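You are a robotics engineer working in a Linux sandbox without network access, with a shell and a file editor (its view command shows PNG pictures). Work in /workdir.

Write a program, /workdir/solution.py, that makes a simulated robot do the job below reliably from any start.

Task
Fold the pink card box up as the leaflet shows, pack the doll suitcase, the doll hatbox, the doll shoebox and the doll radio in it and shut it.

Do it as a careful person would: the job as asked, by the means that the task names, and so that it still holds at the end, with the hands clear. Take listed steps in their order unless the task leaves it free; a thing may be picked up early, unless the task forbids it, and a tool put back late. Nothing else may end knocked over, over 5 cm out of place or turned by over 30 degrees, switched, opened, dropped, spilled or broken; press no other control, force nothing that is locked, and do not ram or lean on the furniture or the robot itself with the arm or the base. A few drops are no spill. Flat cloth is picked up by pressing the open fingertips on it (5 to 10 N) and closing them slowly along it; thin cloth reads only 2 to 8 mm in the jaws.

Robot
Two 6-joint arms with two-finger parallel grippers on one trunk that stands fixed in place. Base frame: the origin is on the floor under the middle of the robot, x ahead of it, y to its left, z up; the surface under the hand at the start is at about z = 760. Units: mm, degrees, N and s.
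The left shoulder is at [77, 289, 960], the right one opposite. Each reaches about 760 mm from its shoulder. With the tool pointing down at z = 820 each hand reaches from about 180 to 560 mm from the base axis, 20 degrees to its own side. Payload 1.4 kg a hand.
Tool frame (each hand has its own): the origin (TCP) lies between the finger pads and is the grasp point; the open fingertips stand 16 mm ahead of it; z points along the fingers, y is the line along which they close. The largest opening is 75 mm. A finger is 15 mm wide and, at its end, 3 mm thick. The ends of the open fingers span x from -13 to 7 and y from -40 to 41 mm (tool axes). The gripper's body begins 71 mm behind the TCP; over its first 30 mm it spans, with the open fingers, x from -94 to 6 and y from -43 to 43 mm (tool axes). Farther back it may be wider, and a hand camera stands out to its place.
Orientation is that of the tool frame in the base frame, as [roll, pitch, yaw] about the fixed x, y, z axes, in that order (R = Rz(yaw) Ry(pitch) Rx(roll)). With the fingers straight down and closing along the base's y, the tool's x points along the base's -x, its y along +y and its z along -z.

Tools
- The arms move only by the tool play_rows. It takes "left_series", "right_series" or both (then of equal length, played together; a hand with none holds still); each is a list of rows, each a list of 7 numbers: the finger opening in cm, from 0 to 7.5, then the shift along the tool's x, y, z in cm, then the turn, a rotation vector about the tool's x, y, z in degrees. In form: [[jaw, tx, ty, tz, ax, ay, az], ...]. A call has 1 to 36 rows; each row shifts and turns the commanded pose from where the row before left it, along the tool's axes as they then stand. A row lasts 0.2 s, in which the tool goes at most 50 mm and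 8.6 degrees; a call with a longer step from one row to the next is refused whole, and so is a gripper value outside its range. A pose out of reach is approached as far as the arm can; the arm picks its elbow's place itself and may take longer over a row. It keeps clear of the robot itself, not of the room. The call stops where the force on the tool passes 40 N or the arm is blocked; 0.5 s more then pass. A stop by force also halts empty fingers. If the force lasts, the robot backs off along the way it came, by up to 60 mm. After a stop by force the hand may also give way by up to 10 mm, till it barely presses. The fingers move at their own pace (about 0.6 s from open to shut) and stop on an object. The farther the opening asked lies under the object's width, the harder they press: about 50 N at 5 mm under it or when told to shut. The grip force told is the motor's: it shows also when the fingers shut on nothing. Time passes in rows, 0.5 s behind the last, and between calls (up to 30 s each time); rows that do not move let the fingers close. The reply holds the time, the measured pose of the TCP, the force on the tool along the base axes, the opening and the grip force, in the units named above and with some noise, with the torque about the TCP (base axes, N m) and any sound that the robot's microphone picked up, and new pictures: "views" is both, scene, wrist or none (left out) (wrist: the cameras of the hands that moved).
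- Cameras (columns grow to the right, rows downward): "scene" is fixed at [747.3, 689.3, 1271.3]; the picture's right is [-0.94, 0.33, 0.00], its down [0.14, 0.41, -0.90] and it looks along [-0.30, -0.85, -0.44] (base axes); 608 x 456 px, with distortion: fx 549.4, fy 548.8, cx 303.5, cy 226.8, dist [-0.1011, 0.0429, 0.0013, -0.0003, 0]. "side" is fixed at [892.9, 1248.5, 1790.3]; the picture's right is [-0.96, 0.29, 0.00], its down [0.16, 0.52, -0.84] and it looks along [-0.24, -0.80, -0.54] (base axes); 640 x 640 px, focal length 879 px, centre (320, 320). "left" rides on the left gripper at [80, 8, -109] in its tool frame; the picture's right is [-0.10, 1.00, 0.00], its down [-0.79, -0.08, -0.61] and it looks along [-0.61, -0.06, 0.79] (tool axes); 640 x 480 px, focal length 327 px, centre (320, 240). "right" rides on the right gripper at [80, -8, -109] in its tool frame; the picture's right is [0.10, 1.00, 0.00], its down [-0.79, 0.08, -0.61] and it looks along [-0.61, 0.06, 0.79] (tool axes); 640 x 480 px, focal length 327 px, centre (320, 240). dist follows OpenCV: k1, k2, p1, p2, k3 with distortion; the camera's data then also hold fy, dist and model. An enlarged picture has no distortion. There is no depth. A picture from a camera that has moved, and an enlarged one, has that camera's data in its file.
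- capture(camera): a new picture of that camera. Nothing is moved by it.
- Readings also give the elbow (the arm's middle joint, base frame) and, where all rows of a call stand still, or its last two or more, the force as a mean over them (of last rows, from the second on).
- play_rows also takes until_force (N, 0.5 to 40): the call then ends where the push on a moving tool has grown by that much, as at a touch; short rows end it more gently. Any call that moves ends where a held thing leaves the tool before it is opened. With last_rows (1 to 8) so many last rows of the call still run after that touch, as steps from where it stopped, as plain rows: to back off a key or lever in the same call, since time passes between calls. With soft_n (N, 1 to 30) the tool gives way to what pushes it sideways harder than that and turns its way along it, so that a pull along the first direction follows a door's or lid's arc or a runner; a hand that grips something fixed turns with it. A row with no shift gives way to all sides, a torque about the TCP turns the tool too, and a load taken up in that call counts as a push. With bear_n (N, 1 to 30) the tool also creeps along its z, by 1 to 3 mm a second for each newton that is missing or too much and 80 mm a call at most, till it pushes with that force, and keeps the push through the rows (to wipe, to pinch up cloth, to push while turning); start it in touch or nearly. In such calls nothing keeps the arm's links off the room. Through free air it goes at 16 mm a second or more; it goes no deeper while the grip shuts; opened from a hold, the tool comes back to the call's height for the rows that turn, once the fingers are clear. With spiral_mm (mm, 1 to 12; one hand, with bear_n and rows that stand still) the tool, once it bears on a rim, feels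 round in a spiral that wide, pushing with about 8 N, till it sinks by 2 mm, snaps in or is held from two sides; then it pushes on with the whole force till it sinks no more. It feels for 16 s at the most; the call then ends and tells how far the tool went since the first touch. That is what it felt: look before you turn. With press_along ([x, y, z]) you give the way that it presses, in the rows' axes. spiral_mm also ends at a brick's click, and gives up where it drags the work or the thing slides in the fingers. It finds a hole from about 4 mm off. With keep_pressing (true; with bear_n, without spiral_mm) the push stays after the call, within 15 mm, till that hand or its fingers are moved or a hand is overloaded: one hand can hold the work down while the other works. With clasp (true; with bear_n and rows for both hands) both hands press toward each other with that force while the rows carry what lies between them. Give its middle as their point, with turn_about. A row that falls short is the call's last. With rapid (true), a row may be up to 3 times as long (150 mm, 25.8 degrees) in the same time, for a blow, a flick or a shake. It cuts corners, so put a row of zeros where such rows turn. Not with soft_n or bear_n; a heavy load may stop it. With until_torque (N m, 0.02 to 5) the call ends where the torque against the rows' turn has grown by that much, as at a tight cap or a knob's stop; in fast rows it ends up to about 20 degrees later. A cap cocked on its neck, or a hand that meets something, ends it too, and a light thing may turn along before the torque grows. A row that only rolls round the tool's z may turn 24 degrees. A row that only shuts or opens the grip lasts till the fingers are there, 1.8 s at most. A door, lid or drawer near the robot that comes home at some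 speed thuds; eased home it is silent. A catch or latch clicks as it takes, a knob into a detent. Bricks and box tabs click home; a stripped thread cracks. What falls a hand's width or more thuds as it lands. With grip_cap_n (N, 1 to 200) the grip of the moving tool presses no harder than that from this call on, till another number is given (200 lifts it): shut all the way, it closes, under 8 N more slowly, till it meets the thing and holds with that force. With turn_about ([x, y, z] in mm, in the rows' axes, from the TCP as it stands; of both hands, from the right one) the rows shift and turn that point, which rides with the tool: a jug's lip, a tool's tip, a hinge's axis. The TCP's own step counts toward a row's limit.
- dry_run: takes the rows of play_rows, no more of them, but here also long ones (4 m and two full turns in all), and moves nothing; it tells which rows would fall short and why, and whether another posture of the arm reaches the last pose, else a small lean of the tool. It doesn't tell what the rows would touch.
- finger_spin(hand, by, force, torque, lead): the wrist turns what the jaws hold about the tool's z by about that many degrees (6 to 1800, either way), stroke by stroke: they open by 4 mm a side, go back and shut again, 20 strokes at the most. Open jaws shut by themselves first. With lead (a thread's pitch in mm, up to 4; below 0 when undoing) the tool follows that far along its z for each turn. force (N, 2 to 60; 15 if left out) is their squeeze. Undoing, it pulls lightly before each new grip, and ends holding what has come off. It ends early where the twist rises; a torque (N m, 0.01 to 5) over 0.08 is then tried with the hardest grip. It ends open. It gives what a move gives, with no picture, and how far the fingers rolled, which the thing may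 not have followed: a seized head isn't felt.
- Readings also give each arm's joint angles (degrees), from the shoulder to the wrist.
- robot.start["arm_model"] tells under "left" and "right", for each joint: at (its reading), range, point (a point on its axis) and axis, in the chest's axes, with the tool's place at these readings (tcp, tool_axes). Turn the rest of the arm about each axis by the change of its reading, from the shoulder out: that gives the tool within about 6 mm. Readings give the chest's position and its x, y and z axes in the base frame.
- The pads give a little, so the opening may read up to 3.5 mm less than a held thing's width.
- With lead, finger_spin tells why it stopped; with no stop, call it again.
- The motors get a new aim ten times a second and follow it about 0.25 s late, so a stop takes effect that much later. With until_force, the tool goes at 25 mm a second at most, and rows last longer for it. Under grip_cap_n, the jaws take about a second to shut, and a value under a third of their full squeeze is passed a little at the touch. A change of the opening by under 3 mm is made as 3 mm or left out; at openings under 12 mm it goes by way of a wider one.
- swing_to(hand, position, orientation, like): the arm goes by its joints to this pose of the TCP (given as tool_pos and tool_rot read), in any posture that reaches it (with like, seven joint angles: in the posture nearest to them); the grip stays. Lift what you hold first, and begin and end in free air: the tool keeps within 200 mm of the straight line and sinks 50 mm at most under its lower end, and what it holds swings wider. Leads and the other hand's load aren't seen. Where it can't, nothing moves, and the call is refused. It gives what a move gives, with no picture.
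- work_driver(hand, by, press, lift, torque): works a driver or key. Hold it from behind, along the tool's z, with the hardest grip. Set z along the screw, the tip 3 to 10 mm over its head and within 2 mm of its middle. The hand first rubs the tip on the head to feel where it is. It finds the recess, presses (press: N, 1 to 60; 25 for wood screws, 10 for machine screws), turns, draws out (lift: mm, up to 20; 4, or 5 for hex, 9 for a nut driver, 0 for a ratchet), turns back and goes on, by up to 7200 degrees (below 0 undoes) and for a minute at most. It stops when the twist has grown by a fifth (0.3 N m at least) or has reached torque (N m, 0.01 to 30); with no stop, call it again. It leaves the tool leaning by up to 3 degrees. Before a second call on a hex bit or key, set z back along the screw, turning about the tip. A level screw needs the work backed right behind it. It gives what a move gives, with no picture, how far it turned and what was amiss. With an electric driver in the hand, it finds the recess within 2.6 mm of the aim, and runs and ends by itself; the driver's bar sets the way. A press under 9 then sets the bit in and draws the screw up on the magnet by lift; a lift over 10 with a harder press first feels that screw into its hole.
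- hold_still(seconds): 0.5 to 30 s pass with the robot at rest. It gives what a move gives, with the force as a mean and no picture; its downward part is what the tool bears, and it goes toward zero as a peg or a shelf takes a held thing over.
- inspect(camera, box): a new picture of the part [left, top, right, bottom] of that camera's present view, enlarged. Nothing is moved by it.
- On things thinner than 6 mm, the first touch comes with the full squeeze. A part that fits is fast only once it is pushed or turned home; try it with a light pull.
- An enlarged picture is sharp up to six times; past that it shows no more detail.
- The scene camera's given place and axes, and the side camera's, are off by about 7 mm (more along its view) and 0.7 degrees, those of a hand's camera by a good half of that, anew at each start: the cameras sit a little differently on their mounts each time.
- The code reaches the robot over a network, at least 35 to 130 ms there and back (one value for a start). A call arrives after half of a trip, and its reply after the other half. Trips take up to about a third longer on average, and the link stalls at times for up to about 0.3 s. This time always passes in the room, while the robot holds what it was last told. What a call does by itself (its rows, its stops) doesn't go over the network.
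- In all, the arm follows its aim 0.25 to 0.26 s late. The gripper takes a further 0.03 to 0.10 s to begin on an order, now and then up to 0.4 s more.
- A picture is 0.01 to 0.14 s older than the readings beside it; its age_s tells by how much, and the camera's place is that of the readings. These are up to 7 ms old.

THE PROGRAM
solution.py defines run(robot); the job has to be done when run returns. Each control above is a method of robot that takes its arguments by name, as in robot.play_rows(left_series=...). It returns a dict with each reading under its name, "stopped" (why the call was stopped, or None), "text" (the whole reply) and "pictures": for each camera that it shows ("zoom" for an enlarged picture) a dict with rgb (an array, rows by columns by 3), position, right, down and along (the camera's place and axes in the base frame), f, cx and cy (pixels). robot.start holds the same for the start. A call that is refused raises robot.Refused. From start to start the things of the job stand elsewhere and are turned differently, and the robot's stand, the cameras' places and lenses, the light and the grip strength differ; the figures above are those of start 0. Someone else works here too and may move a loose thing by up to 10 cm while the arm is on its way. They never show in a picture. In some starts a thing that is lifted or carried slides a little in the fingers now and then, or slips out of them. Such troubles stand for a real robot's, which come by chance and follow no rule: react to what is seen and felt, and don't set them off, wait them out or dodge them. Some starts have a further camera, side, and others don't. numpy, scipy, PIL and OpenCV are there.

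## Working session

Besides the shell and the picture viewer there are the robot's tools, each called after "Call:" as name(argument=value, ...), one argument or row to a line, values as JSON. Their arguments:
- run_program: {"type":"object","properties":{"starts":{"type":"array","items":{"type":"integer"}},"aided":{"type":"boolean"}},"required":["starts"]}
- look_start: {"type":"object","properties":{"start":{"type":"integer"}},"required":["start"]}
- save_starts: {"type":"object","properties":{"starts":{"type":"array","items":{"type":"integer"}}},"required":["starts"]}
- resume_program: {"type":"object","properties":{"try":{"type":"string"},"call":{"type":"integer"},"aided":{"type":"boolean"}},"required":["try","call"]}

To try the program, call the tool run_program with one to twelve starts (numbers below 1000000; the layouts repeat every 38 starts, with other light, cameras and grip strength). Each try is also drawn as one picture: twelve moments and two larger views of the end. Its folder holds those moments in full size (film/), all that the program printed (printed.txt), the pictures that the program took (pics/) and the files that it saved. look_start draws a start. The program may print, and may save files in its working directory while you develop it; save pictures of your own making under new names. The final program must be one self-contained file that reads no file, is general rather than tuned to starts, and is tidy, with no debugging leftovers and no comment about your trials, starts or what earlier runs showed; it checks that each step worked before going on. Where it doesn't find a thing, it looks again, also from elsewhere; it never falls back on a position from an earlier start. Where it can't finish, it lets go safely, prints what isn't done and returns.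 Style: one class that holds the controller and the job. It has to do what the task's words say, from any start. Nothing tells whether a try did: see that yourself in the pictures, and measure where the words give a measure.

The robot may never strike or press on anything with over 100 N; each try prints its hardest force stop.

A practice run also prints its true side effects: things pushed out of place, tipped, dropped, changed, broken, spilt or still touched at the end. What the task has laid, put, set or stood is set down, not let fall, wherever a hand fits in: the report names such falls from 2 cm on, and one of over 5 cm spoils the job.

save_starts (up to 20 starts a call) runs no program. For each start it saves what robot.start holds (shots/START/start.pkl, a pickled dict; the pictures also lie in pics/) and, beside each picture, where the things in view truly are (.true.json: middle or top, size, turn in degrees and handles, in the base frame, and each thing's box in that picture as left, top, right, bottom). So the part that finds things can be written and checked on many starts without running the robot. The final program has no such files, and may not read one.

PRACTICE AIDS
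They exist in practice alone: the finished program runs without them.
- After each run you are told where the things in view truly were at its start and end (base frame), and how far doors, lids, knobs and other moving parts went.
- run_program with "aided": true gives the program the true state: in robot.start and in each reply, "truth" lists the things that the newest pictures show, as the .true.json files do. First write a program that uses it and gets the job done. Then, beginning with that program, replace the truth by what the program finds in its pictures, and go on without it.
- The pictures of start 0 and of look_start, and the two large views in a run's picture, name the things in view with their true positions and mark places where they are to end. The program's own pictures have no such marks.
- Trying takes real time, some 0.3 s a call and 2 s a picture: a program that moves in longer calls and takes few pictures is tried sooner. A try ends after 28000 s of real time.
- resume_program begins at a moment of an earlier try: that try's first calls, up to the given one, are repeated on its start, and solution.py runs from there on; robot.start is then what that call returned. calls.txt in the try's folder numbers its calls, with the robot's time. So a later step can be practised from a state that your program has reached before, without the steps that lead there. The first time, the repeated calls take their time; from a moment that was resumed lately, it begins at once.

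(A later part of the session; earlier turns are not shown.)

```bash
cd /workdir; ls src dev runs | head -150; wc -l src/*.py
```

```text
dev:
_all.py
base0.py
base1.py
c_job_old.py
c_job_old2.py
cal_009_start25.pkl
cal_009_start34.pkl
e1.py
e2.py
e3.py
e4.py
kin.py
lib.py
mont.py
mosaic.png
o.txt
off.py
t1.py
t10.py
t11.py
t12.py
t2.py
t20.py
t21.py
t22.py
t23.py
t3.py
t30.py
t31.py
t32.py
t33.py
t34.py
t35.py
t4.py
t5.py
t6.py
t7.py
t8.py
t9.py
util.py
vis.py

runs:
003_start5
004_start10
005_start10
006_start10
007_start5
008_start25
009_start25
009_start34
010_start25
011_start25
012_start25
013_start25
014_start25
015_start25
016_start25
017_start25
018_start25
019_start25
020_start25
021_start25
022_start25
023_start25
024_start25
025_start25
026_start25
027_start25
028_start25
029_start25
030_start25
031_start25
032_start25
033_start25
034_start25
035_start25
036_start25
037_start25
038_start25
039_start25
040_start25

src:
a_geom.py
b_core.py
c_job.py
d_dev.py
e1.py
e2.py
e3.py
e4.py
e5.py
e6.py
e7.py
e8.py
mk.sh
  319 src/a_geom.py
  437 src/b_core.py
  279 src/c_job.py
  127 src/d_dev.py
   15 src/e1.py
   43 src/e2.py
   28 src/e3.py
   30 src/e4.py
   16 src/e5.py
   16 src/e6.py
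   13 src/e7.py
   15 src/e8.py
 1338 total
```

```bash
cd /workdir; cat src/a_geom.py
```

```text
"""Folds the pink card box, packs the four doll things in it and shuts it.

Lengths are in mm, angles in degrees. The box frame has its origin on the table under the middle of the
box's bottom, x to the box's right, y toward its lid and z up.
"""
from functools import lru_cache
from itertools import permutations, product
from types import SimpleNamespace

import cv2
import numpy as np
from scipy.spatial.transform import Rotation

TABLE = 760.0
X, Y, Z = np.eye(3)


def turn(vector):
    """Rotation matrices of rotation vectors."""
    vector = np.asarray(vector, float)
    return Rotation.from_rotvec(vector.reshape(-1, 3), degrees=True).as_matrix().reshape(vector.shape + (3,))


def about(axis, angle):
    return turn(np.multiply.outer(np.asarray(angle, float), axis))


def turn_of(matrix):
    return Rotation.from_matrix(matrix).as_rotvec(degrees=True)


def apply(matrix, vector):
    return (matrix @ np.asarray(vector, float)[..., None])[..., 0]


def unit(vector):
    return vector / np.maximum(np.linalg.norm(vector, axis=-1, keepdims=True), 1e-9)


def sin(angle):
    return np.sin(np.radians(angle))


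def cos(angle):
    return np.cos(np.radians(angle))


def atan2(y, x):
    return np.degrees(np.arctan2(y, x))


def acos(value):
    return np.degrees(np.arccos(np.clip(value, -1, 1)))


# ---------------------------------------------------------------- the arms

SIDE = {'left': 1, 'right': -1}
OTHER = {'left': 'right', 'right': 'left'}
LIMITS = np.array([[-148, 173], [-88, 118], [2, 175], [-88, 88], [2, 178], [-118, 118.]])
FLANGE = np.array([[0, 0, 1], [0, 1, 0], [-1, 0, 0.]])
DOWN = np.diag([-1., 1, -1])
UPPER, FORE, WRIST, HAND = 264.0, 252.24, 74.0, np.array([44, 0, 166.3])
FORE_BEND, TIP = 13.76, np.array([.75, 0, 15.5])
STIFFNESS = np.array([80, 80, 80, 10, 10, 10.])
MOUNT = {hand: (np.array([[-.0976 * s, .9952, 0], [-.787, -.0772 * s, -.6122], [-.6093, -.0597 * s, .7907]]).T,
                np.array([80, 7.8 * s, -109.4])) for hand, s in SIDE.items()}


def arm_foot(hand):
    return np.array([60, 300. * SIDE[hand], 960])


def chain(hand, q):
    """The tool's place and axes, and a point on and the direction of each joint's axis."""
    q, s = np.asarray(q, float), SIDE[hand]
    plane = about(Z, -s * q[..., 0])
    out, across = plane[..., 0], plane[..., 1]
    slope = q[..., 1] + q[..., 2] - 90
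    pitch = slope + q[..., 3]
    points = [arm_foot(hand) + 0 * out]
    for length, dip in ((20, 0 * slope), (UPPER, q[..., 1] - 90), (FORE, slope - FORE_BEND), (WRIST, pitch)):
        points.append(points[-1] + length * (cos(dip)[..., None] * out - sin(dip)[..., None] * Z))
    wrist = plane @ about(Y, pitch)
    axes = wrist @ about(Z, s * (q[..., 4] - 90)) @ about(X, -s * q[..., 5]) @ FLANGE
    directions = [-s * plane[..., 2], across, across, across, s * wrist[..., 2], -s * axes[..., 2]]
    return points[-1] + axes @ HAND, axes, np.stack(points + points[-1:], -2), np.stack(directions, -2)


def forward(hand, q):
    return chain(hand, q)[:2]


def inverse(hand, place, axes):
    """Joint angles for tool poses, and how far they stay inside the arm's reach and limits."""
    s = SIDE[hand]
    wrist = place - axes @ HAND - arm_foot(hand)
    bearing = atan2(wrist[..., 1], wrist[..., 0])
    local = about(Z, -bearing) @ axes
    yaw, pitch = 90 - acos(local[..., 1, 2]), atan2(-local[..., 2, 2], local[..., 0, 2])
    r = np.hypot(wrist[..., 0], wrist[..., 1]) - 20 - WRIST * cos(pitch)
    z = wrist[..., 2] + WRIST * sin(pitch)
    span = np.hypot(r, z)
    elbow = 180 + FORE_BEND - acos((UPPER ** 2 + FORE ** 2 - span ** 2) / (2 * UPPER * FORE))
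    shoulder = 90 - atan2(z, r) - acos((UPPER ** 2 + span ** 2 - FORE ** 2) / (2 * UPPER * span))
    rest = np.swapaxes(about(Y, pitch) @ about(Z, yaw) @ FLANGE, -1, -2) @ local
    q = np.stack([-s * bearing, shoulder, elbow, pitch - shoulder - elbow + 90, 90 + s * yaw,
                  -s * atan2(rest[..., 1, 0], rest[..., 0, 0])], -1)
    room = np.minimum(q - LIMITS[:, 0], LIMITS[:, 1] - q).min(-1)
    return q, np.minimum(room, UPPER + FORE - span)


def jacobian(hand, q, point):
    """Metres that a point of the tool goes for a radian of each joint."""
    _, _, points, directions = chain(hand, q)
    return np.cross(directions, point - points) / 1000


def finger_points(side, opening):
    """Corners of slices through one finger, in the tool frame."""
    slices = ((15.5, -5, 2.2), (8, -13, 3.6), (0, -22, 5), (-13, -39, 7), (-26, -58, 12), (-45, -95, 20), (-65, -95, 23))
    return np.array([[[x, side * (opening / 2 + y), z] for x, y in ((6.5, 0), (6.5, thick), (back, thick), (back, 0))]
                     for z, back, thick in slices])


def finger_tip(side, opening):
    return TIP + np.multiply.outer(side * opening / 2, Y)


@lru_cache(64)
def hand_balls(opening):
    """Balls [x, y, z, radius] that outline the hand, in the tool frame."""
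    balls = []
    for side in (1, -1):
        slices = finger_points(side, opening)
        for upper, lower in zip(slices[:-1], slices[1:]):
            for u in (0, .5):
                a, b, c, d = upper + u * (lower - upper)
                count = int((a[0] - d[0]) / 9) + 2
                balls += [[*p, 0] for p in np.r_[np.linspace(a, d, count), np.linspace(b, c, count)]]
    balls += [[x, y, -80, 15] for x in np.linspace(-82, -8, 5) for y in np.linspace(-30, 30, 4)]
    balls += [[-44, 0, z, 33] for z in (-110, -135, -166)]
    balls += [[x, 0, -124, 14] for x in (0, 20, 40, 60)] + [[90, 0, -117, 27]]
    return np.array(balls)


def link_balls(points, directions, side):
    """Balls that outline the wrist with its motor, the forearm and the upper arm."""
    shares = [(3, 0, 42), (3, .5, 38), (3, 1, 38)] + [(k, u, 44) for k in (1, 2) for u in (.4, .6, .8)] + \
             [(2, 0, 52), (2, .2, 50)]
    centres = [points[..., k, :] * (1 - u) + points[..., k + 1, :] * u for k, u, _ in shares]
    centres += [points[..., 4, :] + side * out * directions[..., 4, :] for out in (45, 70)]
    return np.stack(centres, -2), np.array([radius for _, _, radius in shares] + [38, 38.])


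def foremost(axes, direction, depth=99.):
    """The point of a finger's pad that lies farthest in a direction, among those near its lowest point."""
    x, z = [6.5, 6.5, -5, -13, -22, -39], [-20, 15.5, 15.5, 8, 0, -13]
    share = np.linspace(0, 5, 61)
    outline = np.c_[np.interp(share, range(6), x), 0 * share, np.interp(share, range(6), z)]
    placed = outline @ np.swapaxes(axes, -1, -2)
    near = placed[..., 2] <= placed[..., 2].min(-1, keepdims=True) + depth
    return outline[np.where(near, placed @ direction, -np.inf).argmax(-1)]


# How far each ball of an arm may be off when the fingertips are where they should be.
LOOSE = np.r_[np.clip(.06 * (15.5 - hand_balls(0)[:, 2]), 0, 8), [8] * 13]


# ---------------------------------------------------------------- the box

def box_panels():
    """name: parent, a point on the crease, its direction, the outline (anticlockwise), its cut edges."""
    def mirror(outline):
        return [(-x, y) for x, y in outline][::-1]

    def both(half):
        return half + mirror(half)

    panels = {
        'base': (None, (0, 0), (1, 0), both([(96.5, -71.5), (96.5, 71.5)]), []),
        'front': ('base', (0, -71.5), (-1, 0), both([(98, -119.5), (98, -71.5)]), [0, 2]),
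        'top': ('front', (0, -119.5), (-1, 0), both([(93.5, -126.4), (93.5, -119.5)]), []),
        'inner': ('top', (0, -126.4), (-1, 0), both([(90.4, -172.9), (93.5, -126.4)]), [0, 2]),
        'back': ('base', (0, 71.5), (1, 0), both([(96.3, 71.5), (96.3, 119.5)]), [0, 2]),
        'lid': ('back', (0, 119.5), (1, 0), both([(92, 119.5), (92, 253.2)]), []),
        'flap': ('lid', (0, 253.2), (1, 0), both([(87, 253.2), (75.3, 293.5)]), [0, 1, 2])}
    for tag, s in (('R', 1), ('L', -1)):
        for name, parent, point, axis, outline, cuts in (
                ('side', 'base', (96.5, 0), (0, -1), [(96.5, -68.3), (144.6, -68.3), (144.6, 68.3), (96.5, 68.3)], [1]),
                ('ear', 'side' + tag, (0, -68.3), (-1, 0),
                 [(99.6, -68.3), (99.6, -128.3), (132.8, -128.3), (142.9, -108), (142.9, -68.3)], [0, 1, 2, 3]),
                ('rear', 'side' + tag, (0, 68.3), (1, 0),
                 [(99.6, 68.3), (142.9, 68.3), (142.9, 104), (132.8, 124), (99.6, 124)], [1, 2, 3, 4]),
                ('wing', 'lid', (92, 0), (0, -1),
                 [(92, 125), (99, 126), (107, 131), (115.5, 141), (124, 153), (132, 170), (132, 231.4), (92, 247)],
                 [1, 2, 3, 4, 5, 6])):
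            if s < 0:
                outline, cuts = mirror(outline), [(len(outline) - 2 - i) % len(outline) for i in cuts]
            panels[name + tag] = (parent, (s * point[0], point[1]), (axis[0], s * axis[1]), outline, cuts)
    return {name: (parent, np.array([*point, 1.5]), np.array([*axis, 0.]), np.array(outline, float), cuts)
            for name, (parent, point, axis, outline, cuts) in panels.items()}


PANELS = box_panels()
NAMES = list(PANELS)
NUMBER = {name: k for k, name in enumerate(NAMES)}
MIDDLE = (-60, -55), (60, 55)


def carriers(name):
    """The panels whose creases move this one."""
    return [name] + carriers(PANELS[name][0]) if PANELS[name][0] else []


CARRIED = np.array([[other in carriers(name) for other in NAMES] for name in NAMES])


def panel_frames(angles):
    """Turn and shift that take each panel from the flat blank to its place in the box frame."""
    turns = turn(np.array([panel[2] for panel in PANELS.values()]) * np.asarray(angles)[:, None])
    axes, shifts = [np.eye(3)], [np.zeros(3)]
    for k, (parent, point, *_) in list(enumerate(PANELS.values()))[1:]:
        axes.append(axes[NUMBER[parent]] @ turns[k])
        shifts.append(axes[NUMBER[parent]] @ (point - turns[k] @ point) + shifts[NUMBER[parent]])
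    return np.array(axes), np.array(shifts)


def edge_samples(step=4):
    """Rows [panel, x, y, outward x, outward y] along the blank's cut edges."""
    rows = []
    for k, (name, (_, _, _, outline, cuts)) in enumerate(PANELS.items()):
        edges = [(outline[i], outline[(i + 1) % len(outline)]) for i in cuts]
        if name == 'base':
            for x0, x1 in ((34.5, 71.1), (-71.1, -34.5)):
                edges += [((x0, -62.8), (x1, -62.8)), ((x1, -67.5), (x0, -67.5))]
        if name == 'inner':
            edges += [((x0, y), (x1, y)) for x0, x1, y in ((-90.4, -71, -172.9), (-68, -38, -175.7), (-35, 35, -172.9),
                                                           (38, 68, -175.7), (71, 90.4, -172.9))]
        for a, b in np.array(edges, float).reshape(-1, 2, 2):
            count, along = max(1, int(np.linalg.norm(b - a) / step)), unit(b - a)
            rows += [[k, *(a + (b - a) * (i + .5) / count), along[1], -along[0]] for i in range(count)]
    return np.array(rows)


EDGES = edge_samples()


def outside(name, flat):
    """How far points of the flat blank lie outside a panel's outline (below zero: inside)."""
    outline = PANELS[name][3]
    along = unit(np.roll(outline, -1, 0) - outline)
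    normals = np.c_[along[:, 1], -along[:, 0]]
    return (flat[..., :2] @ normals.T - (outline * normals).sum(1)).max(-1)


def panel_gap(frames, name, points):
    """Distance of points of the box frame from a panel."""
    k = NUMBER[name]
    flat = (points - frames[1][k]) @ frames[0][k]
    beside, above = outside(name, flat), abs(flat[..., 2] - 1.5) - 1.5
    return np.hypot(np.maximum(beside, 0), np.maximum(above, 0)) + np.minimum(np.maximum(beside, above), 0)


def card_between(frames, eye, points, own, upto=.995):
    """Whether the ray from the eye to each point meets a panel other than its own."""
    met = np.zeros(len(points), bool)
    for k, name in enumerate(NAMES):
        start = (eye - frames[1][k]) @ frames[0][k]
        ray = (points - eye) @ frames[0][k]
        share = (1.5 - start[2]) / np.where(abs(ray[:, 2]) < 1e-9, 1e-9, ray[:, 2])
        met |= (outside(name, start + share[:, None] * ray) < 0) & (share > 0) & (share < upto) & (own != k)
    return met


# ---------------------------------------------------------------- pictures

def project(picture, points):
    """Pixels of points given in the camera's axes."""
    x, y = (points[..., i] / np.maximum(points[..., 2], 1) for i in (0, 1))
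    if picture.get('dist') is not None:
        k1, k2, p1, p2, k3 = picture['dist']
        r2 = np.minimum(x * x + y * y, 1.5)
        gain = 1 + k1 * r2 + k2 * r2 ** 2 + k3 * r2 ** 3
        x, y = x * gain + 2 * p1 * x * y + p2 * (r2 + 2 * x * x), y * gain + p1 * (r2 + 2 * y * y) + 2 * p2 * x * y
    return np.stack([picture['f'] * x + picture['cx'], picture.get('fy', picture['f']) * y + picture['cy']], -1)


def told_camera(picture):
    u, _, v = np.linalg.svd(np.array([picture['right'], picture['down'], picture['along']], float).T)
    return u @ v, np.array(picture['position'], float)


def sample(image, pixels):
    pixels = pixels.astype(np.float32)
    return cv2.remap(image, pixels[..., 0], pixels[..., 1], cv2.INTER_LINEAR, borderMode=cv2.BORDER_REPLICATE)


def fingertip(picture, guess, reach=30):
    """The pixel of a dark finger's apex near a guess, or None."""
    zoom, (x0, y0) = 4, (guess - reach).astype(int)
    grey = picture['rgb'][y0:y0 + int(2.4 * reach), x0:x0 + 2 * reach].max(2).astype(np.float32)
    grey = cv2.GaussianBlur(cv2.resize(grey, None, fx=zoom, fy=zoom, interpolation=cv2.INTER_CUBIC), (0, 0), 2)
    level = (np.percentile(grey, 2) + np.percentile(grey, 60)) / 2
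    for _ in range(2):
        dark = cv2.morphologyEx((grey < level).astype(np.uint8), cv2.MORPH_OPEN, np.ones((9, 9), np.uint8))
        _, labels, stats, _ = cv2.connectedComponentsWithStats(dark)
        rooted = [k for k in np.unique(labels[-1]) if k]
        if not rooted:
            return None
        rows, columns = np.nonzero(labels == max(rooted, key=lambda k: stats[k, 4]))
        top = rows.min()
        if not 3 * zoom <= top < len(grey) - 6 * zoom:
            return None
        middle = columns[rows < top + 3 * zoom].mean()
        j = int(middle)
        level = (grey[top + 3 * zoom:top + 5 * zoom, j].mean()
                 + np.median(grey[max(0, top - 5 * zoom):top - 2 * zoom, max(0, j - 8):j + 8])) / 2
    return np.array([x0 + (middle + .5) / zoom - .5, y0 + top / zoom - .5])
```

```bash
cd /workdir; cat src/b_core.py
```

```text
# The estimate: the box's x, y and yaw; its creases; for each arm the joint offsets, the camera's mount and the
# foot's place; each fixed camera's error; and the play of the joints in the newest picture.
BOX, CREASES = np.arange(3), np.arange(3, 18)
ARM = {'left': np.arange(18, 35), 'right': np.arange(35, 52)}
FIXED = {'scene': np.arange(52, 58), 'side': np.arange(58, 64)}
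PLAY = np.arange(64, 70)
PARK = {'left': np.array([-25, -5, 95, 70, 90, 0.]), 'right': np.array([-10, -5, 95, 70, 90, 0.])}
PLAY_SPREAD = np.array([.12, .06, .06, .1, .1, .1])


class Trouble(Exception):
    """A step can't be done."""


class BoxJob:
    def __init__(self, robot):
        self.robot, self.reply = robot, robot.start
        self.random = np.random.default_rng(0)
        self.x = np.zeros(70)
        spread = np.r_[15, 15, 2, [.2] * 15, ([2] * 6 + [4, 4, 9] + [.5] * 3 + [5, 5, 3, .2, .2]) * 2,
                       [7, 7, 12, .7, .7, .7] * 2, PLAY_SPREAD]
        self.P = np.diag(spread ** 2)
        self.aim = {hand: forward(hand, self.reading(hand)) for hand in SIDE}
        self.goal = {hand: self.reading(hand) for hand in SIDE}
        self.jaw = {hand: 75.0 for hand in SIDE}
        self.drag = {hand: np.array([.25, .55, .5, .38, .38, .35]) for hand in SIDE}
        self.force = {hand: np.zeros(3) for hand in SIDE}
        self.blocks, self.hold = {}, None

    # ------------------------------------------------------------ where things are

    def reading(self, hand):
        return np.array(self.reply[hand + '_joint angles'], float)[[0, 1, 3, 4, 5, 6]]

    def opening(self, hand):
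        return float(self.reply[hand + '_grip_width'])

    def angle(self, name):
        return self.x[CREASES[NUMBER[name]]]

    def angles(self, **changes):
        angles = self.x[CREASES]
        for name, angle in changes.items():
            angles[NUMBER[name]] = angle
        return angles

    def shape(self, anchor='base', **changes):
        """The panels' frames after these changes of the creases, if one panel stays where it is."""
        (turns, shifts), (old_turns, old_shifts) = panel_frames(self.angles(**changes)), panel_frames(self.angles())
        k = NUMBER[anchor]
        back = old_turns[k] @ turns[k].T
        return back @ turns, (shifts - shifts[k]) @ back.T + old_shifts[k]

    def box_frame(self, x=None):
        x = self.x if x is None else x
        return about(Z, x[2]), np.array([x[0], x[1], TABLE])

    def arm_frame(self, hand, x=None):
        """Turn and shift from the frame in which an arm's joints are reckoned to the box frame."""
        x = self.x if x is None else x
        axes, origin = self.box_frame(x)
        error = x[ARM[hand]]
        tilt = turn([*error[15:], 0])
        return axes.T @ tilt, axes.T @ (arm_foot(hand) - tilt @ arm_foot(hand) + error[12:15] - origin)

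    def tool(self, hand, q=None, x=None):
        """The tool's true place and axes in the box frame, at these joint readings."""
        x = self.x if x is None else x
        axes, shift = self.arm_frame(hand, x)
        place, tool = forward(hand, (self.reading(hand) if q is None else q) + x[ARM[hand][:6]])
        return place @ axes.T + shift, axes @ tool

    def joints(self, hand, place, tool):
        """The joint readings that put the tool at poses of the box frame, and the room left in reach."""
        axes, shift = self.arm_frame(hand)
        q, room = inverse(hand, (place - shift) @ axes, axes.T @ tool)
        q = q - self.x[ARM[hand][:6]]
        return q, np.minimum(room, np.minimum(q - LIMITS[:, 0], LIMITS[:, 1] - q).min(-1))

    def mount(self, hand, x):
        axes, place = MOUNT[hand]
        return axes @ turn(x[ARM[hand][9:12]]), place + axes @ x[ARM[hand][6:9]]

    def camera(self, picture, x):
        """A picture's camera in the box frame."""
        name = picture['name']
        if name in SIDE:
            place, tool = self.tool(name, picture['joints'][name] + x[PLAY], x)
            axes, offset = self.mount(name, x)
            return tool @ axes, place + tool @ offset
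        (axes, place), (box, origin) = picture['told'], self.box_frame(x)
        return box.T @ axes @ turn(x[FIXED[name][3:]]), box.T @ (place + axes @ x[FIXED[name][:3]] - origin)

    def arm_balls(self, hand, q, opening):
        """Centres (box frame) and radii of the balls that outline an arm."""
        axes, shift = self.arm_frame(hand)
        place, tool, points, directions = chain(hand, q + self.x[ARM[hand][:6]])
        balls, (links, radii) = hand_balls(round(opening)), link_balls(points, directions, SIDE[hand])
        centres = np.concatenate([place[..., None, :] + balls[:, :3] @ np.swapaxes(tool, -1, -2), links], -2)
        return centres @ axes.T + shift, np.r_[balls[:, 3], radii]

    # ------------------------------------------------------------ seeing

    def shoot(self, name, box=None):
        if box is None:
            return self.develop(name, self.robot.capture(camera=name)['pictures'][name])
        return self.develop(name, self.robot.inspect(camera=name, box=[int(v) for v in box])['pictures']['zoom'])

    def develop(self, name, picture):
        image = cv2.GaussianBlur(picture['rgb'].astype(np.float32), (0, 0), .6)
        return dict(picture, name=name, image=image, told=told_camera(picture),
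                    joints={hand: self.reading(hand) for hand in SIDE},
                    openings={hand: self.opening(hand) for hand in SIDE})

    def arm_mask(self, picture, x):
        """The pixels that the arms may cover."""
        axes, eye = self.camera(picture, x)
        mask = np.zeros(picture['rgb'].shape[:2], np.uint8)
        for hand in SIDE:
            q, opening = picture['joints'][hand], picture['openings'][hand]
            place, tool = self.tool(hand, q, x)
            own = hand == picture['name']
            for side in (1, -1):
                seen = (finger_points(side, opening) @ tool.T + place - eye) @ axes
                for piece in np.concatenate([seen[:-1], seen[1:]], 1):
                    if piece[:, 2].min() > 10:
                        cv2.fillConvexPoly(mask, cv2.convexHull(np.int32(project(picture, piece))), 1)
            centres, radii = self.arm_balls(hand, q, opening)
            for centre, radius in zip((centres - eye) @ axes, radii):
                if radius > 0 and centre[2] > 2 * radius and not (own and radius > 15):
                    cv2.circle(mask, np.int32(project(picture, centre)).tolist(),
                               int(1.3 * radius * picture['f'] / centre[2]), 1, -1)
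        return cv2.dilate(mask, np.ones((9, 9), np.uint8))

    def edge_marks(self, picture, x, reach, mask):
        """Finds the card's cut edges near where the estimate x puts them."""
        axes, eye = self.camera(picture, x)
        frames = panel_frames(x[CREASES])
        k = EDGES[:, 0].astype(int)
        turns, shifts = frames[0][k], frames[1][k]
        normal = turns[:, :, 2]
        facing = (normal * unit(eye - apply(turns, np.c_[EDGES[:, 1:3], 0 * k + 1.5]) - shifts)).sum(1)
        flat = np.c_[EDGES[:, 1:3], np.where(facing > 0, 3., 0.)]
        points, outward = apply(turns, flat) + shifts, apply(turns[:, :, :2], EDGES[:, 3:5])

        def pixel(p):
            return project(picture, (p - eye) @ axes)

        at = pixel(points)
        along = unit(pixel(points + np.cross(normal, outward)) - at)
        across = np.c_[along[:, 1], -along[:, 0]]
        across *= np.sign((across * (pixel(points + outward) - at)).sum(1))[:, None]
        cut = ((pixel(points - 3 * normal * np.sign(facing)[:, None]) - at) * across).sum(1)
        use = (abs(facing) > .2) & ((points - eye) @ axes[:, 2] > 30) & (at > 3).all(1) & \
              (at < np.array(mask.shape[::-1]) - 4).all(1)
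        use &= ~card_between(frames, eye, points - 2 * outward, k) & ~card_between(frames, eye, points, k)
        use &= (cut > 1.5) | (k == 0) | ~card_between(frames, eye, points + 2.5 * outward, k, 9)
        use[use] = mask[at[use, 1].astype(int), at[use, 0].astype(int)] == 0
        if not use.any():
            return None
        k, flat, at, along, across = k[use], flat[use], at[use], along[use], across[use]
        steps = np.arange(-reach - 4, reach + 4.01, .5)
        grid = at[:, None] + steps[:, None] * across[:, None]
        colour = sum(sample(picture['image'], grid + j * along[:, None]) for j in (-1, 0, 1)) / 3
        pink = colour[..., 0] - colour[..., 1]
        fall, inside = pink[:, 6:-10] - pink[:, 10:-6], pink[:, 2:-14]
        good = (inside > .14 * colour[:, 2:-14, 0]) & (inside > 14) & \
               (np.minimum(pink[:, 11:-5], pink[:, 13:-3]) < .72 * inside) & (sample(mask, grid)[:, 12:-4] == 0)
        score = np.where(good, fall / np.maximum(inside, 1), 0)
        peak = (score >= np.roll(score, 1, 1)) & (score > np.roll(score, -1, 1)) & (score > .16)
        peak[:, [0, -1]] = False
        weight = np.where(peak, np.minimum(score, .4) * np.exp(-.5 * (steps[8:-8] / (.8 * reach)) ** 2), 0)
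        found, best = weight.max(1) > 0, np.clip(weight.argmax(1), 1, fall.shape[1] - 2)
        a, b, c = (fall[np.arange(len(k)), best + j] for j in (-1, 0, 1))
        offset = steps[8:-8][best] + .5 * np.clip(.5 * (a - c) / np.minimum(a - 2 * b + c, -1e-6), -1, 1)
        return dict(panel=k[found], flat=flat[found], across=across[found], sought=k,
                    pixel=(at + offset[:, None] * across)[found])

    def edge_misses(self, picture, x, marks):
        """How far the estimate x misses the marks, in pixels, and how that changes with x."""
        axes, eye = self.camera(picture, x)
        turns, shifts = panel_frames(x[CREASES])
        k = marks['panel']
        points = apply(turns[k], marks['flat']) + shifts[k]

        def miss(p):
            return ((project(picture, (p - eye) @ axes) - marks['pixel']) * marks['across']).sum(1)

        misses = miss(points)
        slope = np.stack([miss(points + .01 * e) - misses for e in (X, Y, Z)], 1) / .01
        by_camera = -np.c_[slope, np.radians(np.cross(points - eye, slope))]
        name = picture['name']
        free = np.r_[BOX, ARM[name], PLAY] if name in SIDE else np.r_[BOX, FIXED[name]]
        J = np.zeros((len(k), len(x)))
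        for i in free:
            moved_axes, moved_eye = self.camera(picture, x + .01 * (np.arange(len(x)) == i))
            change = moved_axes @ axes.T
            J[:, i] = by_camera @ np.r_[moved_eye - eye, np.degrees(change[[2, 0, 1], [1, 2, 0]])] / .01
        for j, (_, point, axis, *_) in enumerate(PANELS.values()):
            swing = np.cross(turns[j] @ axis, points - turns[j] @ point - shifts[j])
            J[:, CREASES[j]] = np.radians((slope * swing).sum(1)) * CARRIED[k, j]
        return misses, J

    def fit(self, picture, x, reaches, mask):
        """Fits the estimate to a picture, beginning at x. Gives a score, the estimate, its information and the marks."""
        known = np.linalg.inv(self.P)
        for reach in reaches:
            marks = self.edge_marks(picture, x, reach, mask)
            if marks is None or len(marks['panel']) < 8:
                return -np.inf, x, known, None
            misses, J = self.edge_misses(picture, x, marks)
            for scale in np.maximum(.6, reach / np.array([3, 5, 7, 9])):
                weight = .25 / (1 + (misses / scale) ** 2) ** 2 / scale ** 2
                information = known + J.T * weight @ J
                step = -np.linalg.solve(information, J.T @ (weight * misses) + known @ (x - self.x))
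                x, misses = x + step, misses + J @ step
        marks['misses'] = misses
        return np.exp(-misses ** 2).sum() - (x - self.x) @ known @ (x - self.x), x, information, marks

    def study(self, picture, tries=1):
        """Takes a picture's edges into the estimate."""
        self.forget(PLAY, PLAY_SPREAD)
        self.x[PLAY] = 0
        if picture['name'] in SIDE and picture['openings'][picture['name']] > 30:
            self.study_fingers(picture)
        mask = self.arm_mask(picture, self.x)
        starts = [self.x] + list(self.random.multivariate_normal(self.x, self.P * .6, tries - 1))
        reaches = (20, 12, 6, 3, 3) if tries > 1 else (10, 6, 3, 3)
        _, x, information, marks = max((self.fit(picture, x, reaches, mask) for x in starts), key=lambda fit: fit[0])
        if marks is not None:
            self.x, self.P = x, np.linalg.inv(information)
        return marks

    def study_fingers(self, picture):
        """The fingertips in a hand's own picture tell where its camera sits."""
        hand = picture['name']

        def pixels(x):
            axes, place = self.mount(hand, x)
            tips = np.array([[7, side * (picture['openings'][hand] / 2 + 1.3), 13.2] for side in (1, -1)])
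            return project(picture, (tips - place) @ axes).ravel()

        tips = [fingertip(picture, guess + [0, 4]) for guess in pixels(self.x).reshape(2, 2)]
        if all(tip is not None for tip in tips):
            self.measure(lambda x: pixels(x) - np.ravel(tips), ARM[hand][6:12], 1.0)

    def measure(self, miss, free, spread):
        """Takes a measurement into the estimate, unless it is too unlikely."""
        misses = np.atleast_1d(miss(self.x))
        J = np.zeros((len(misses), len(self.x)))
        for i in free:
            J[:, i] = (miss(self.x + .01 * (np.arange(len(self.x)) == i)) - misses) / .01
        expected = J @ self.P @ J.T + spread ** 2 * np.eye(len(misses))
        if misses @ np.linalg.solve(expected, misses) > 12 + 2 * len(misses):
            return False
        gain = self.P @ J.T @ np.linalg.inv(expected)
        self.x, self.P = self.x - gain @ misses, self.P - gain @ expected @ gain.T
        return True

    def forget(self, which, spread):
        self.P[which], self.P[:, which] = 0, 0
        self.P[which, which] = np.square(spread)

    def doubt(self, which, spread):
        self.P[which, which] += np.square(spread)

    # ------------------------------------------------------------ keeping clear

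    def gaps(self, hand, q, opening, frames=None, skip=(), other=None):
        """The arm's least distance from the table, the card, the things around and the other arm."""
        centres, radii = self.arm_balls(hand, q, opening)
        big, radii = (radii > 0) | (np.arange(len(radii)) % 7 == 0), radii + LOOSE
        frames = frames or panel_frames(self.angles())
        low = centres[..., 2] - radii
        gaps = {'table': low.min(-1)}
        for k, name in enumerate(NAMES):
            if name not in skip:
                corners = PANELS[name][3] @ frames[0][k][:, :2].T + frames[1][k]
                beyond = np.maximum(corners.min(0) - 3 - centres, centres - corners.max(0) - 3).max(-1) - radii
                near = beyond < 20
                beyond[near] = panel_gap(frames, name, centres[near]) - np.broadcast_to(radii, near.shape)[near]
                gaps[name] = beyond.min(-1)
        axes, origin = self.box_frame()
        world = centres[..., big, :] @ axes.T + origin
        for name, (block_axes, middle, half) in self.blocks.items():
            if name not in skip:
                beyond = abs((world - middle) @ block_axes) - half
                gaps[name] = (np.linalg.norm(np.maximum(beyond, 0), axis=-1) + np.minimum(beyond.max(-1), 0)
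                              - radii[big]).min(-1)
        if 'arm' not in skip:
            other = (self.reading(OTHER[hand]), self.jaw[OTHER[hand]]) if other is None else other
            gaps['arm'] = self.apart(hand, q, opening, *other)
        return gaps

    def apart(self, hand, q, opening, other_q, other_opening):
        """The least distance between the arms."""
        (mine, radii), (theirs, _) = self.arm_balls(hand, q, opening), self.arm_balls(OTHER[hand], other_q, other_opening)
        big = (radii > 0) | (np.arange(len(radii)) % 9 == 0)
        mine, theirs, radii = np.float32(mine[..., big, :]), np.float32(theirs[..., big, :]), np.float32(radii + LOOSE)[big]
        squares = (mine ** 2).sum(-1)[..., None] + (theirs ** 2).sum(-1)[..., None, :] - 2 * mine @ np.swapaxes(theirs, -1, -2)
        return (np.sqrt(np.maximum(squares, 0)) - radii[:, None] - radii).min((-1, -2))

    def clearance(self, hand, q, opening, **options):
        return np.min(list(self.gaps(hand, q, opening, **options).values()), 0)

    def way_between(self, hand, start, end, opening, margin, other, tries):
        """Joint readings of a free way from start to end, through as few stops as can be found."""
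        def free(a, b):
            q = np.linspace(a, b, int(abs(b - a).max() / 2.5) + 2)
            ease = np.minimum(abs(q - start).max(1) / 2 + ends[0], abs(q - end).max(1) / 2 + ends[1])
            return (self.clearance(hand, q, opening, other=other) >= np.minimum(margin, ease)).all()

        ends = self.clearance(hand, np.array([start, end]), opening, other=other) - 1
        if self.apart(hand, end, opening, *other) < 3:
            return None
        if free(start, end):
            return [end]
        trees = [[[start]], [[end]]]
        for count in range(tries):
            tree, facing = trees[count % 2], trees[1 - count % 2]
            branch = tree[self.random.integers(len(tree))]
            stop = branch[-1] + self.random.random() * .5 * (facing[0][0] - branch[-1]) + \
                self.random.random() * (self.random.normal(size=6) * [10, 8, 12, 20, 20, 30] - [0, 15, 0, 0, 0, 0])
            stop = np.clip(stop, LIMITS[:, 0] + 6, LIMITS[:, 1] - 6)
            if inverse(hand, *forward(hand, stop))[1] < 3 or abs(inverse(hand, *forward(hand, stop))[0] - stop).max() > .1 \
                    or not free(branch[-1], stop):
                continue
            tree.append(branch + [stop])
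            for rest in sorted(facing, key=lambda b: len(b) * 30 + abs(b[-1] - stop).max())[:3]:
                if free(stop, rest[-1]):
                    way = tree[-1] + rest[::-1]
                    return (way[::-1] if count % 2 else way)[1:]
        return None

    # ------------------------------------------------------------ moving

    def note(self, reply):
        self.reply = reply

    def rows(self, hand, goals, jaws, extra=None):
        """Rows that lead the joints through these readings, with an allowance for their friction."""
        rows, last = [], self.goal[hand]
        for i, (goal, jaw) in enumerate(zip(goals, jaws)):
            order = goal + self.drag[hand] * np.clip((goal - last) / .06, -1, 1) + (0 if extra is None else extra[i])
            (place, axes), (old_place, old_axes) = forward(hand, order), self.aim[hand]
            swing = turn_of(old_axes.T @ axes)
            count = int(max(np.linalg.norm(place - old_place) / 48, np.linalg.norm(swing) / 8.4)) + 1
            for j in range(count):
                shift = (old_axes @ turn(swing * j / count)).T @ (place - old_place) / count
                rows.append([float(v) for v in (np.clip(jaw, 0, 75) / 10, *shift / 10, *swing / count)])
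            self.aim[hand], last = (place, axes), goal
        self.goal[hand], self.jaw[hand] = last, float(jaws[-1])
        return rows

    def play(self, hand, goals, jaw=None, extra=None, **options):
        goals = np.reshape(goals, (-1, 6))
        rows = self.rows(hand, goals, np.broadcast_to(self.jaw[hand] if jaw is None else jaw, len(goals)), extra)
        for i in range(0, len(rows), 36):
            self.note(self.robot.play_rows(**{hand + '_series': rows[i:i + 36]}, **options))
            if self.reply['stopped'] or 'out of reach' in self.reply['text']:
                self.aim[hand], self.goal[hand] = forward(hand, self.reading(hand)), self.reading(hand)
                self.force[hand] = np.zeros(3)
                return False
        return True

    def travel(self, hand, way, jaw):
        """Takes a hand through free air, by way of these joint readings."""
        stops = [self.reading(hand), *way]
        goals = []
        for a, b in zip(stops[:-1], stops[1:]):
            places, axes = forward(hand, np.linspace(a, b, 9))
            length = np.linalg.norm(np.diff(places, axis=0), axis=1).max() * 8
            swing = np.linalg.norm(turn_of(np.swapaxes(axes[:-1], 1, 2) @ axes[1:]), axis=1).max() * 8
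            count = int(max(length / 34, swing / 6)) + 2
            share = np.linspace(0, 1, count + 1)[1:, None]
            goals += list(a + (b - a) * (share - .1 * sin(360 * share)))
        return self.play(hand, goals, jaw)

    def line(self, hand, place, axes=None, step=8):
        """Joint readings along a straight line from the hand's goal to a pose of the box frame."""
        start, start_axes = self.tool(hand, self.goal[hand])
        swing = np.zeros(3) if axes is None else turn_of(axes @ start_axes.T)
        share = np.linspace(0, 1, int(max(np.linalg.norm(place - start), 2 * np.linalg.norm(swing)) / step) + 2)[1:, None]
        return self.joints(hand, start + share * (place - start), turn(share * swing) @ start_axes)[0]

    def push(self, hand, q, force, tip=(0, 0, 15)):
        """What to add to joint readings so that a point of the tool pushes with a force (box frame)."""
        place, axes = forward(hand, q)
        lever = jacobian(hand, q, (place + axes @ np.array(tip, float))[..., None, :])
        return np.degrees(apply(lever, np.asarray(force, float) @ self.arm_frame(hand)[0]) / STIFFNESS)

    def follow(self, hand, places, axes=None, jaws=None, forces=0., tip=(0, 0, 15), step=4, **options):
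        """Leads the tool through poses of the box frame, while a point of it pushes with these forces."""
        places = np.reshape(places, (-1, 3))
        last = (*self.tool(hand, self.goal[hand]), self.jaw[hand], self.force[hand])
        keys = zip(places, np.broadcast_to(last[1] if axes is None else axes, (len(places), 3, 3)),
                   np.broadcast_to(last[2] if jaws is None else jaws, len(places)), np.broadcast_to(forces, places.shape))
        path = []
        for key in keys:
            swing = turn_of(key[1] @ last[1].T)
            length = max(np.linalg.norm(key[0] - last[0]), 1.5 * np.linalg.norm(swing), abs(key[2] - last[2]) / 2)
            for u in np.linspace(0, 1, int(max(length / step, np.linalg.norm(key[3] - last[3]) / 4)) + 2)[1:]:
                path.append([turn(u * swing) @ last[1] if i == 1 else last[i] + u * (key[i] - last[i]) for i in range(4)])
            last = key
        places, axes, jaws, forces = map(np.array, zip(*path))
        goals, self.force[hand] = self.joints(hand, places, axes)[0], forces[-1]
        return self.play(hand, goals, jaws, self.push(hand, goals, forces, tip), **options)

    def leans(self, most=60, count=6000):
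        """Random tool axes that lean from straight down by no more than so much."""
        lean, bearing = most * np.sqrt(self.random.random(count)), self.random.uniform(0, 360, count)
        return turn(np.c_[cos(bearing), sin(bearing), 0 * lean] * lean[:, None]) @ \
            about(Z, self.random.uniform(0, 360, count)) @ DOWN

    # ------------------------------------------------------------ getting to know the arms

    def calibrate(self, hand, count=5):
        """Looks at the blank from several sides, so that the estimate learns the arm's errors."""
        axes = self.leans(55, 20000)
        places = self.random.uniform([-170, -140, 70], [170, 140, 170], (len(axes), 3))
        q, room = self.joints(hand, places, axes)
        eye, view = places + axes @ MOUNT[hand][1], axes @ MOUNT[hand][0] @ unit(Z - .25 * Y)
        spot = eye - view * (eye[:, 2:] / np.minimum(view[:, 2:], -.01))
        q = q[(room > 7) & (view[:, 2] < -.5) & (abs(spot[:, 0]) < 80) & (abs(spot[:, 1] - 10) < 120)][:150]
        q = q[self.clearance(hand, q, 75) > 45]
        seen = []
        for i in range(count):
            weights = np.array([2, 1.5, 1, 1, 1.5, .6])
            if seen:
                k = np.min([np.linalg.norm((q - old) * weights, axis=1) for old in seen], 0).argmax()
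            else:
                k = np.linalg.norm((q - self.reading(hand)) * weights, axis=1).argmin()
            seen.append(q[k])
            self.bring({hand: (q[k], 75)}, margin=35)
            self.study(self.shoot(hand), tries=10 if i < 3 else 1)
```

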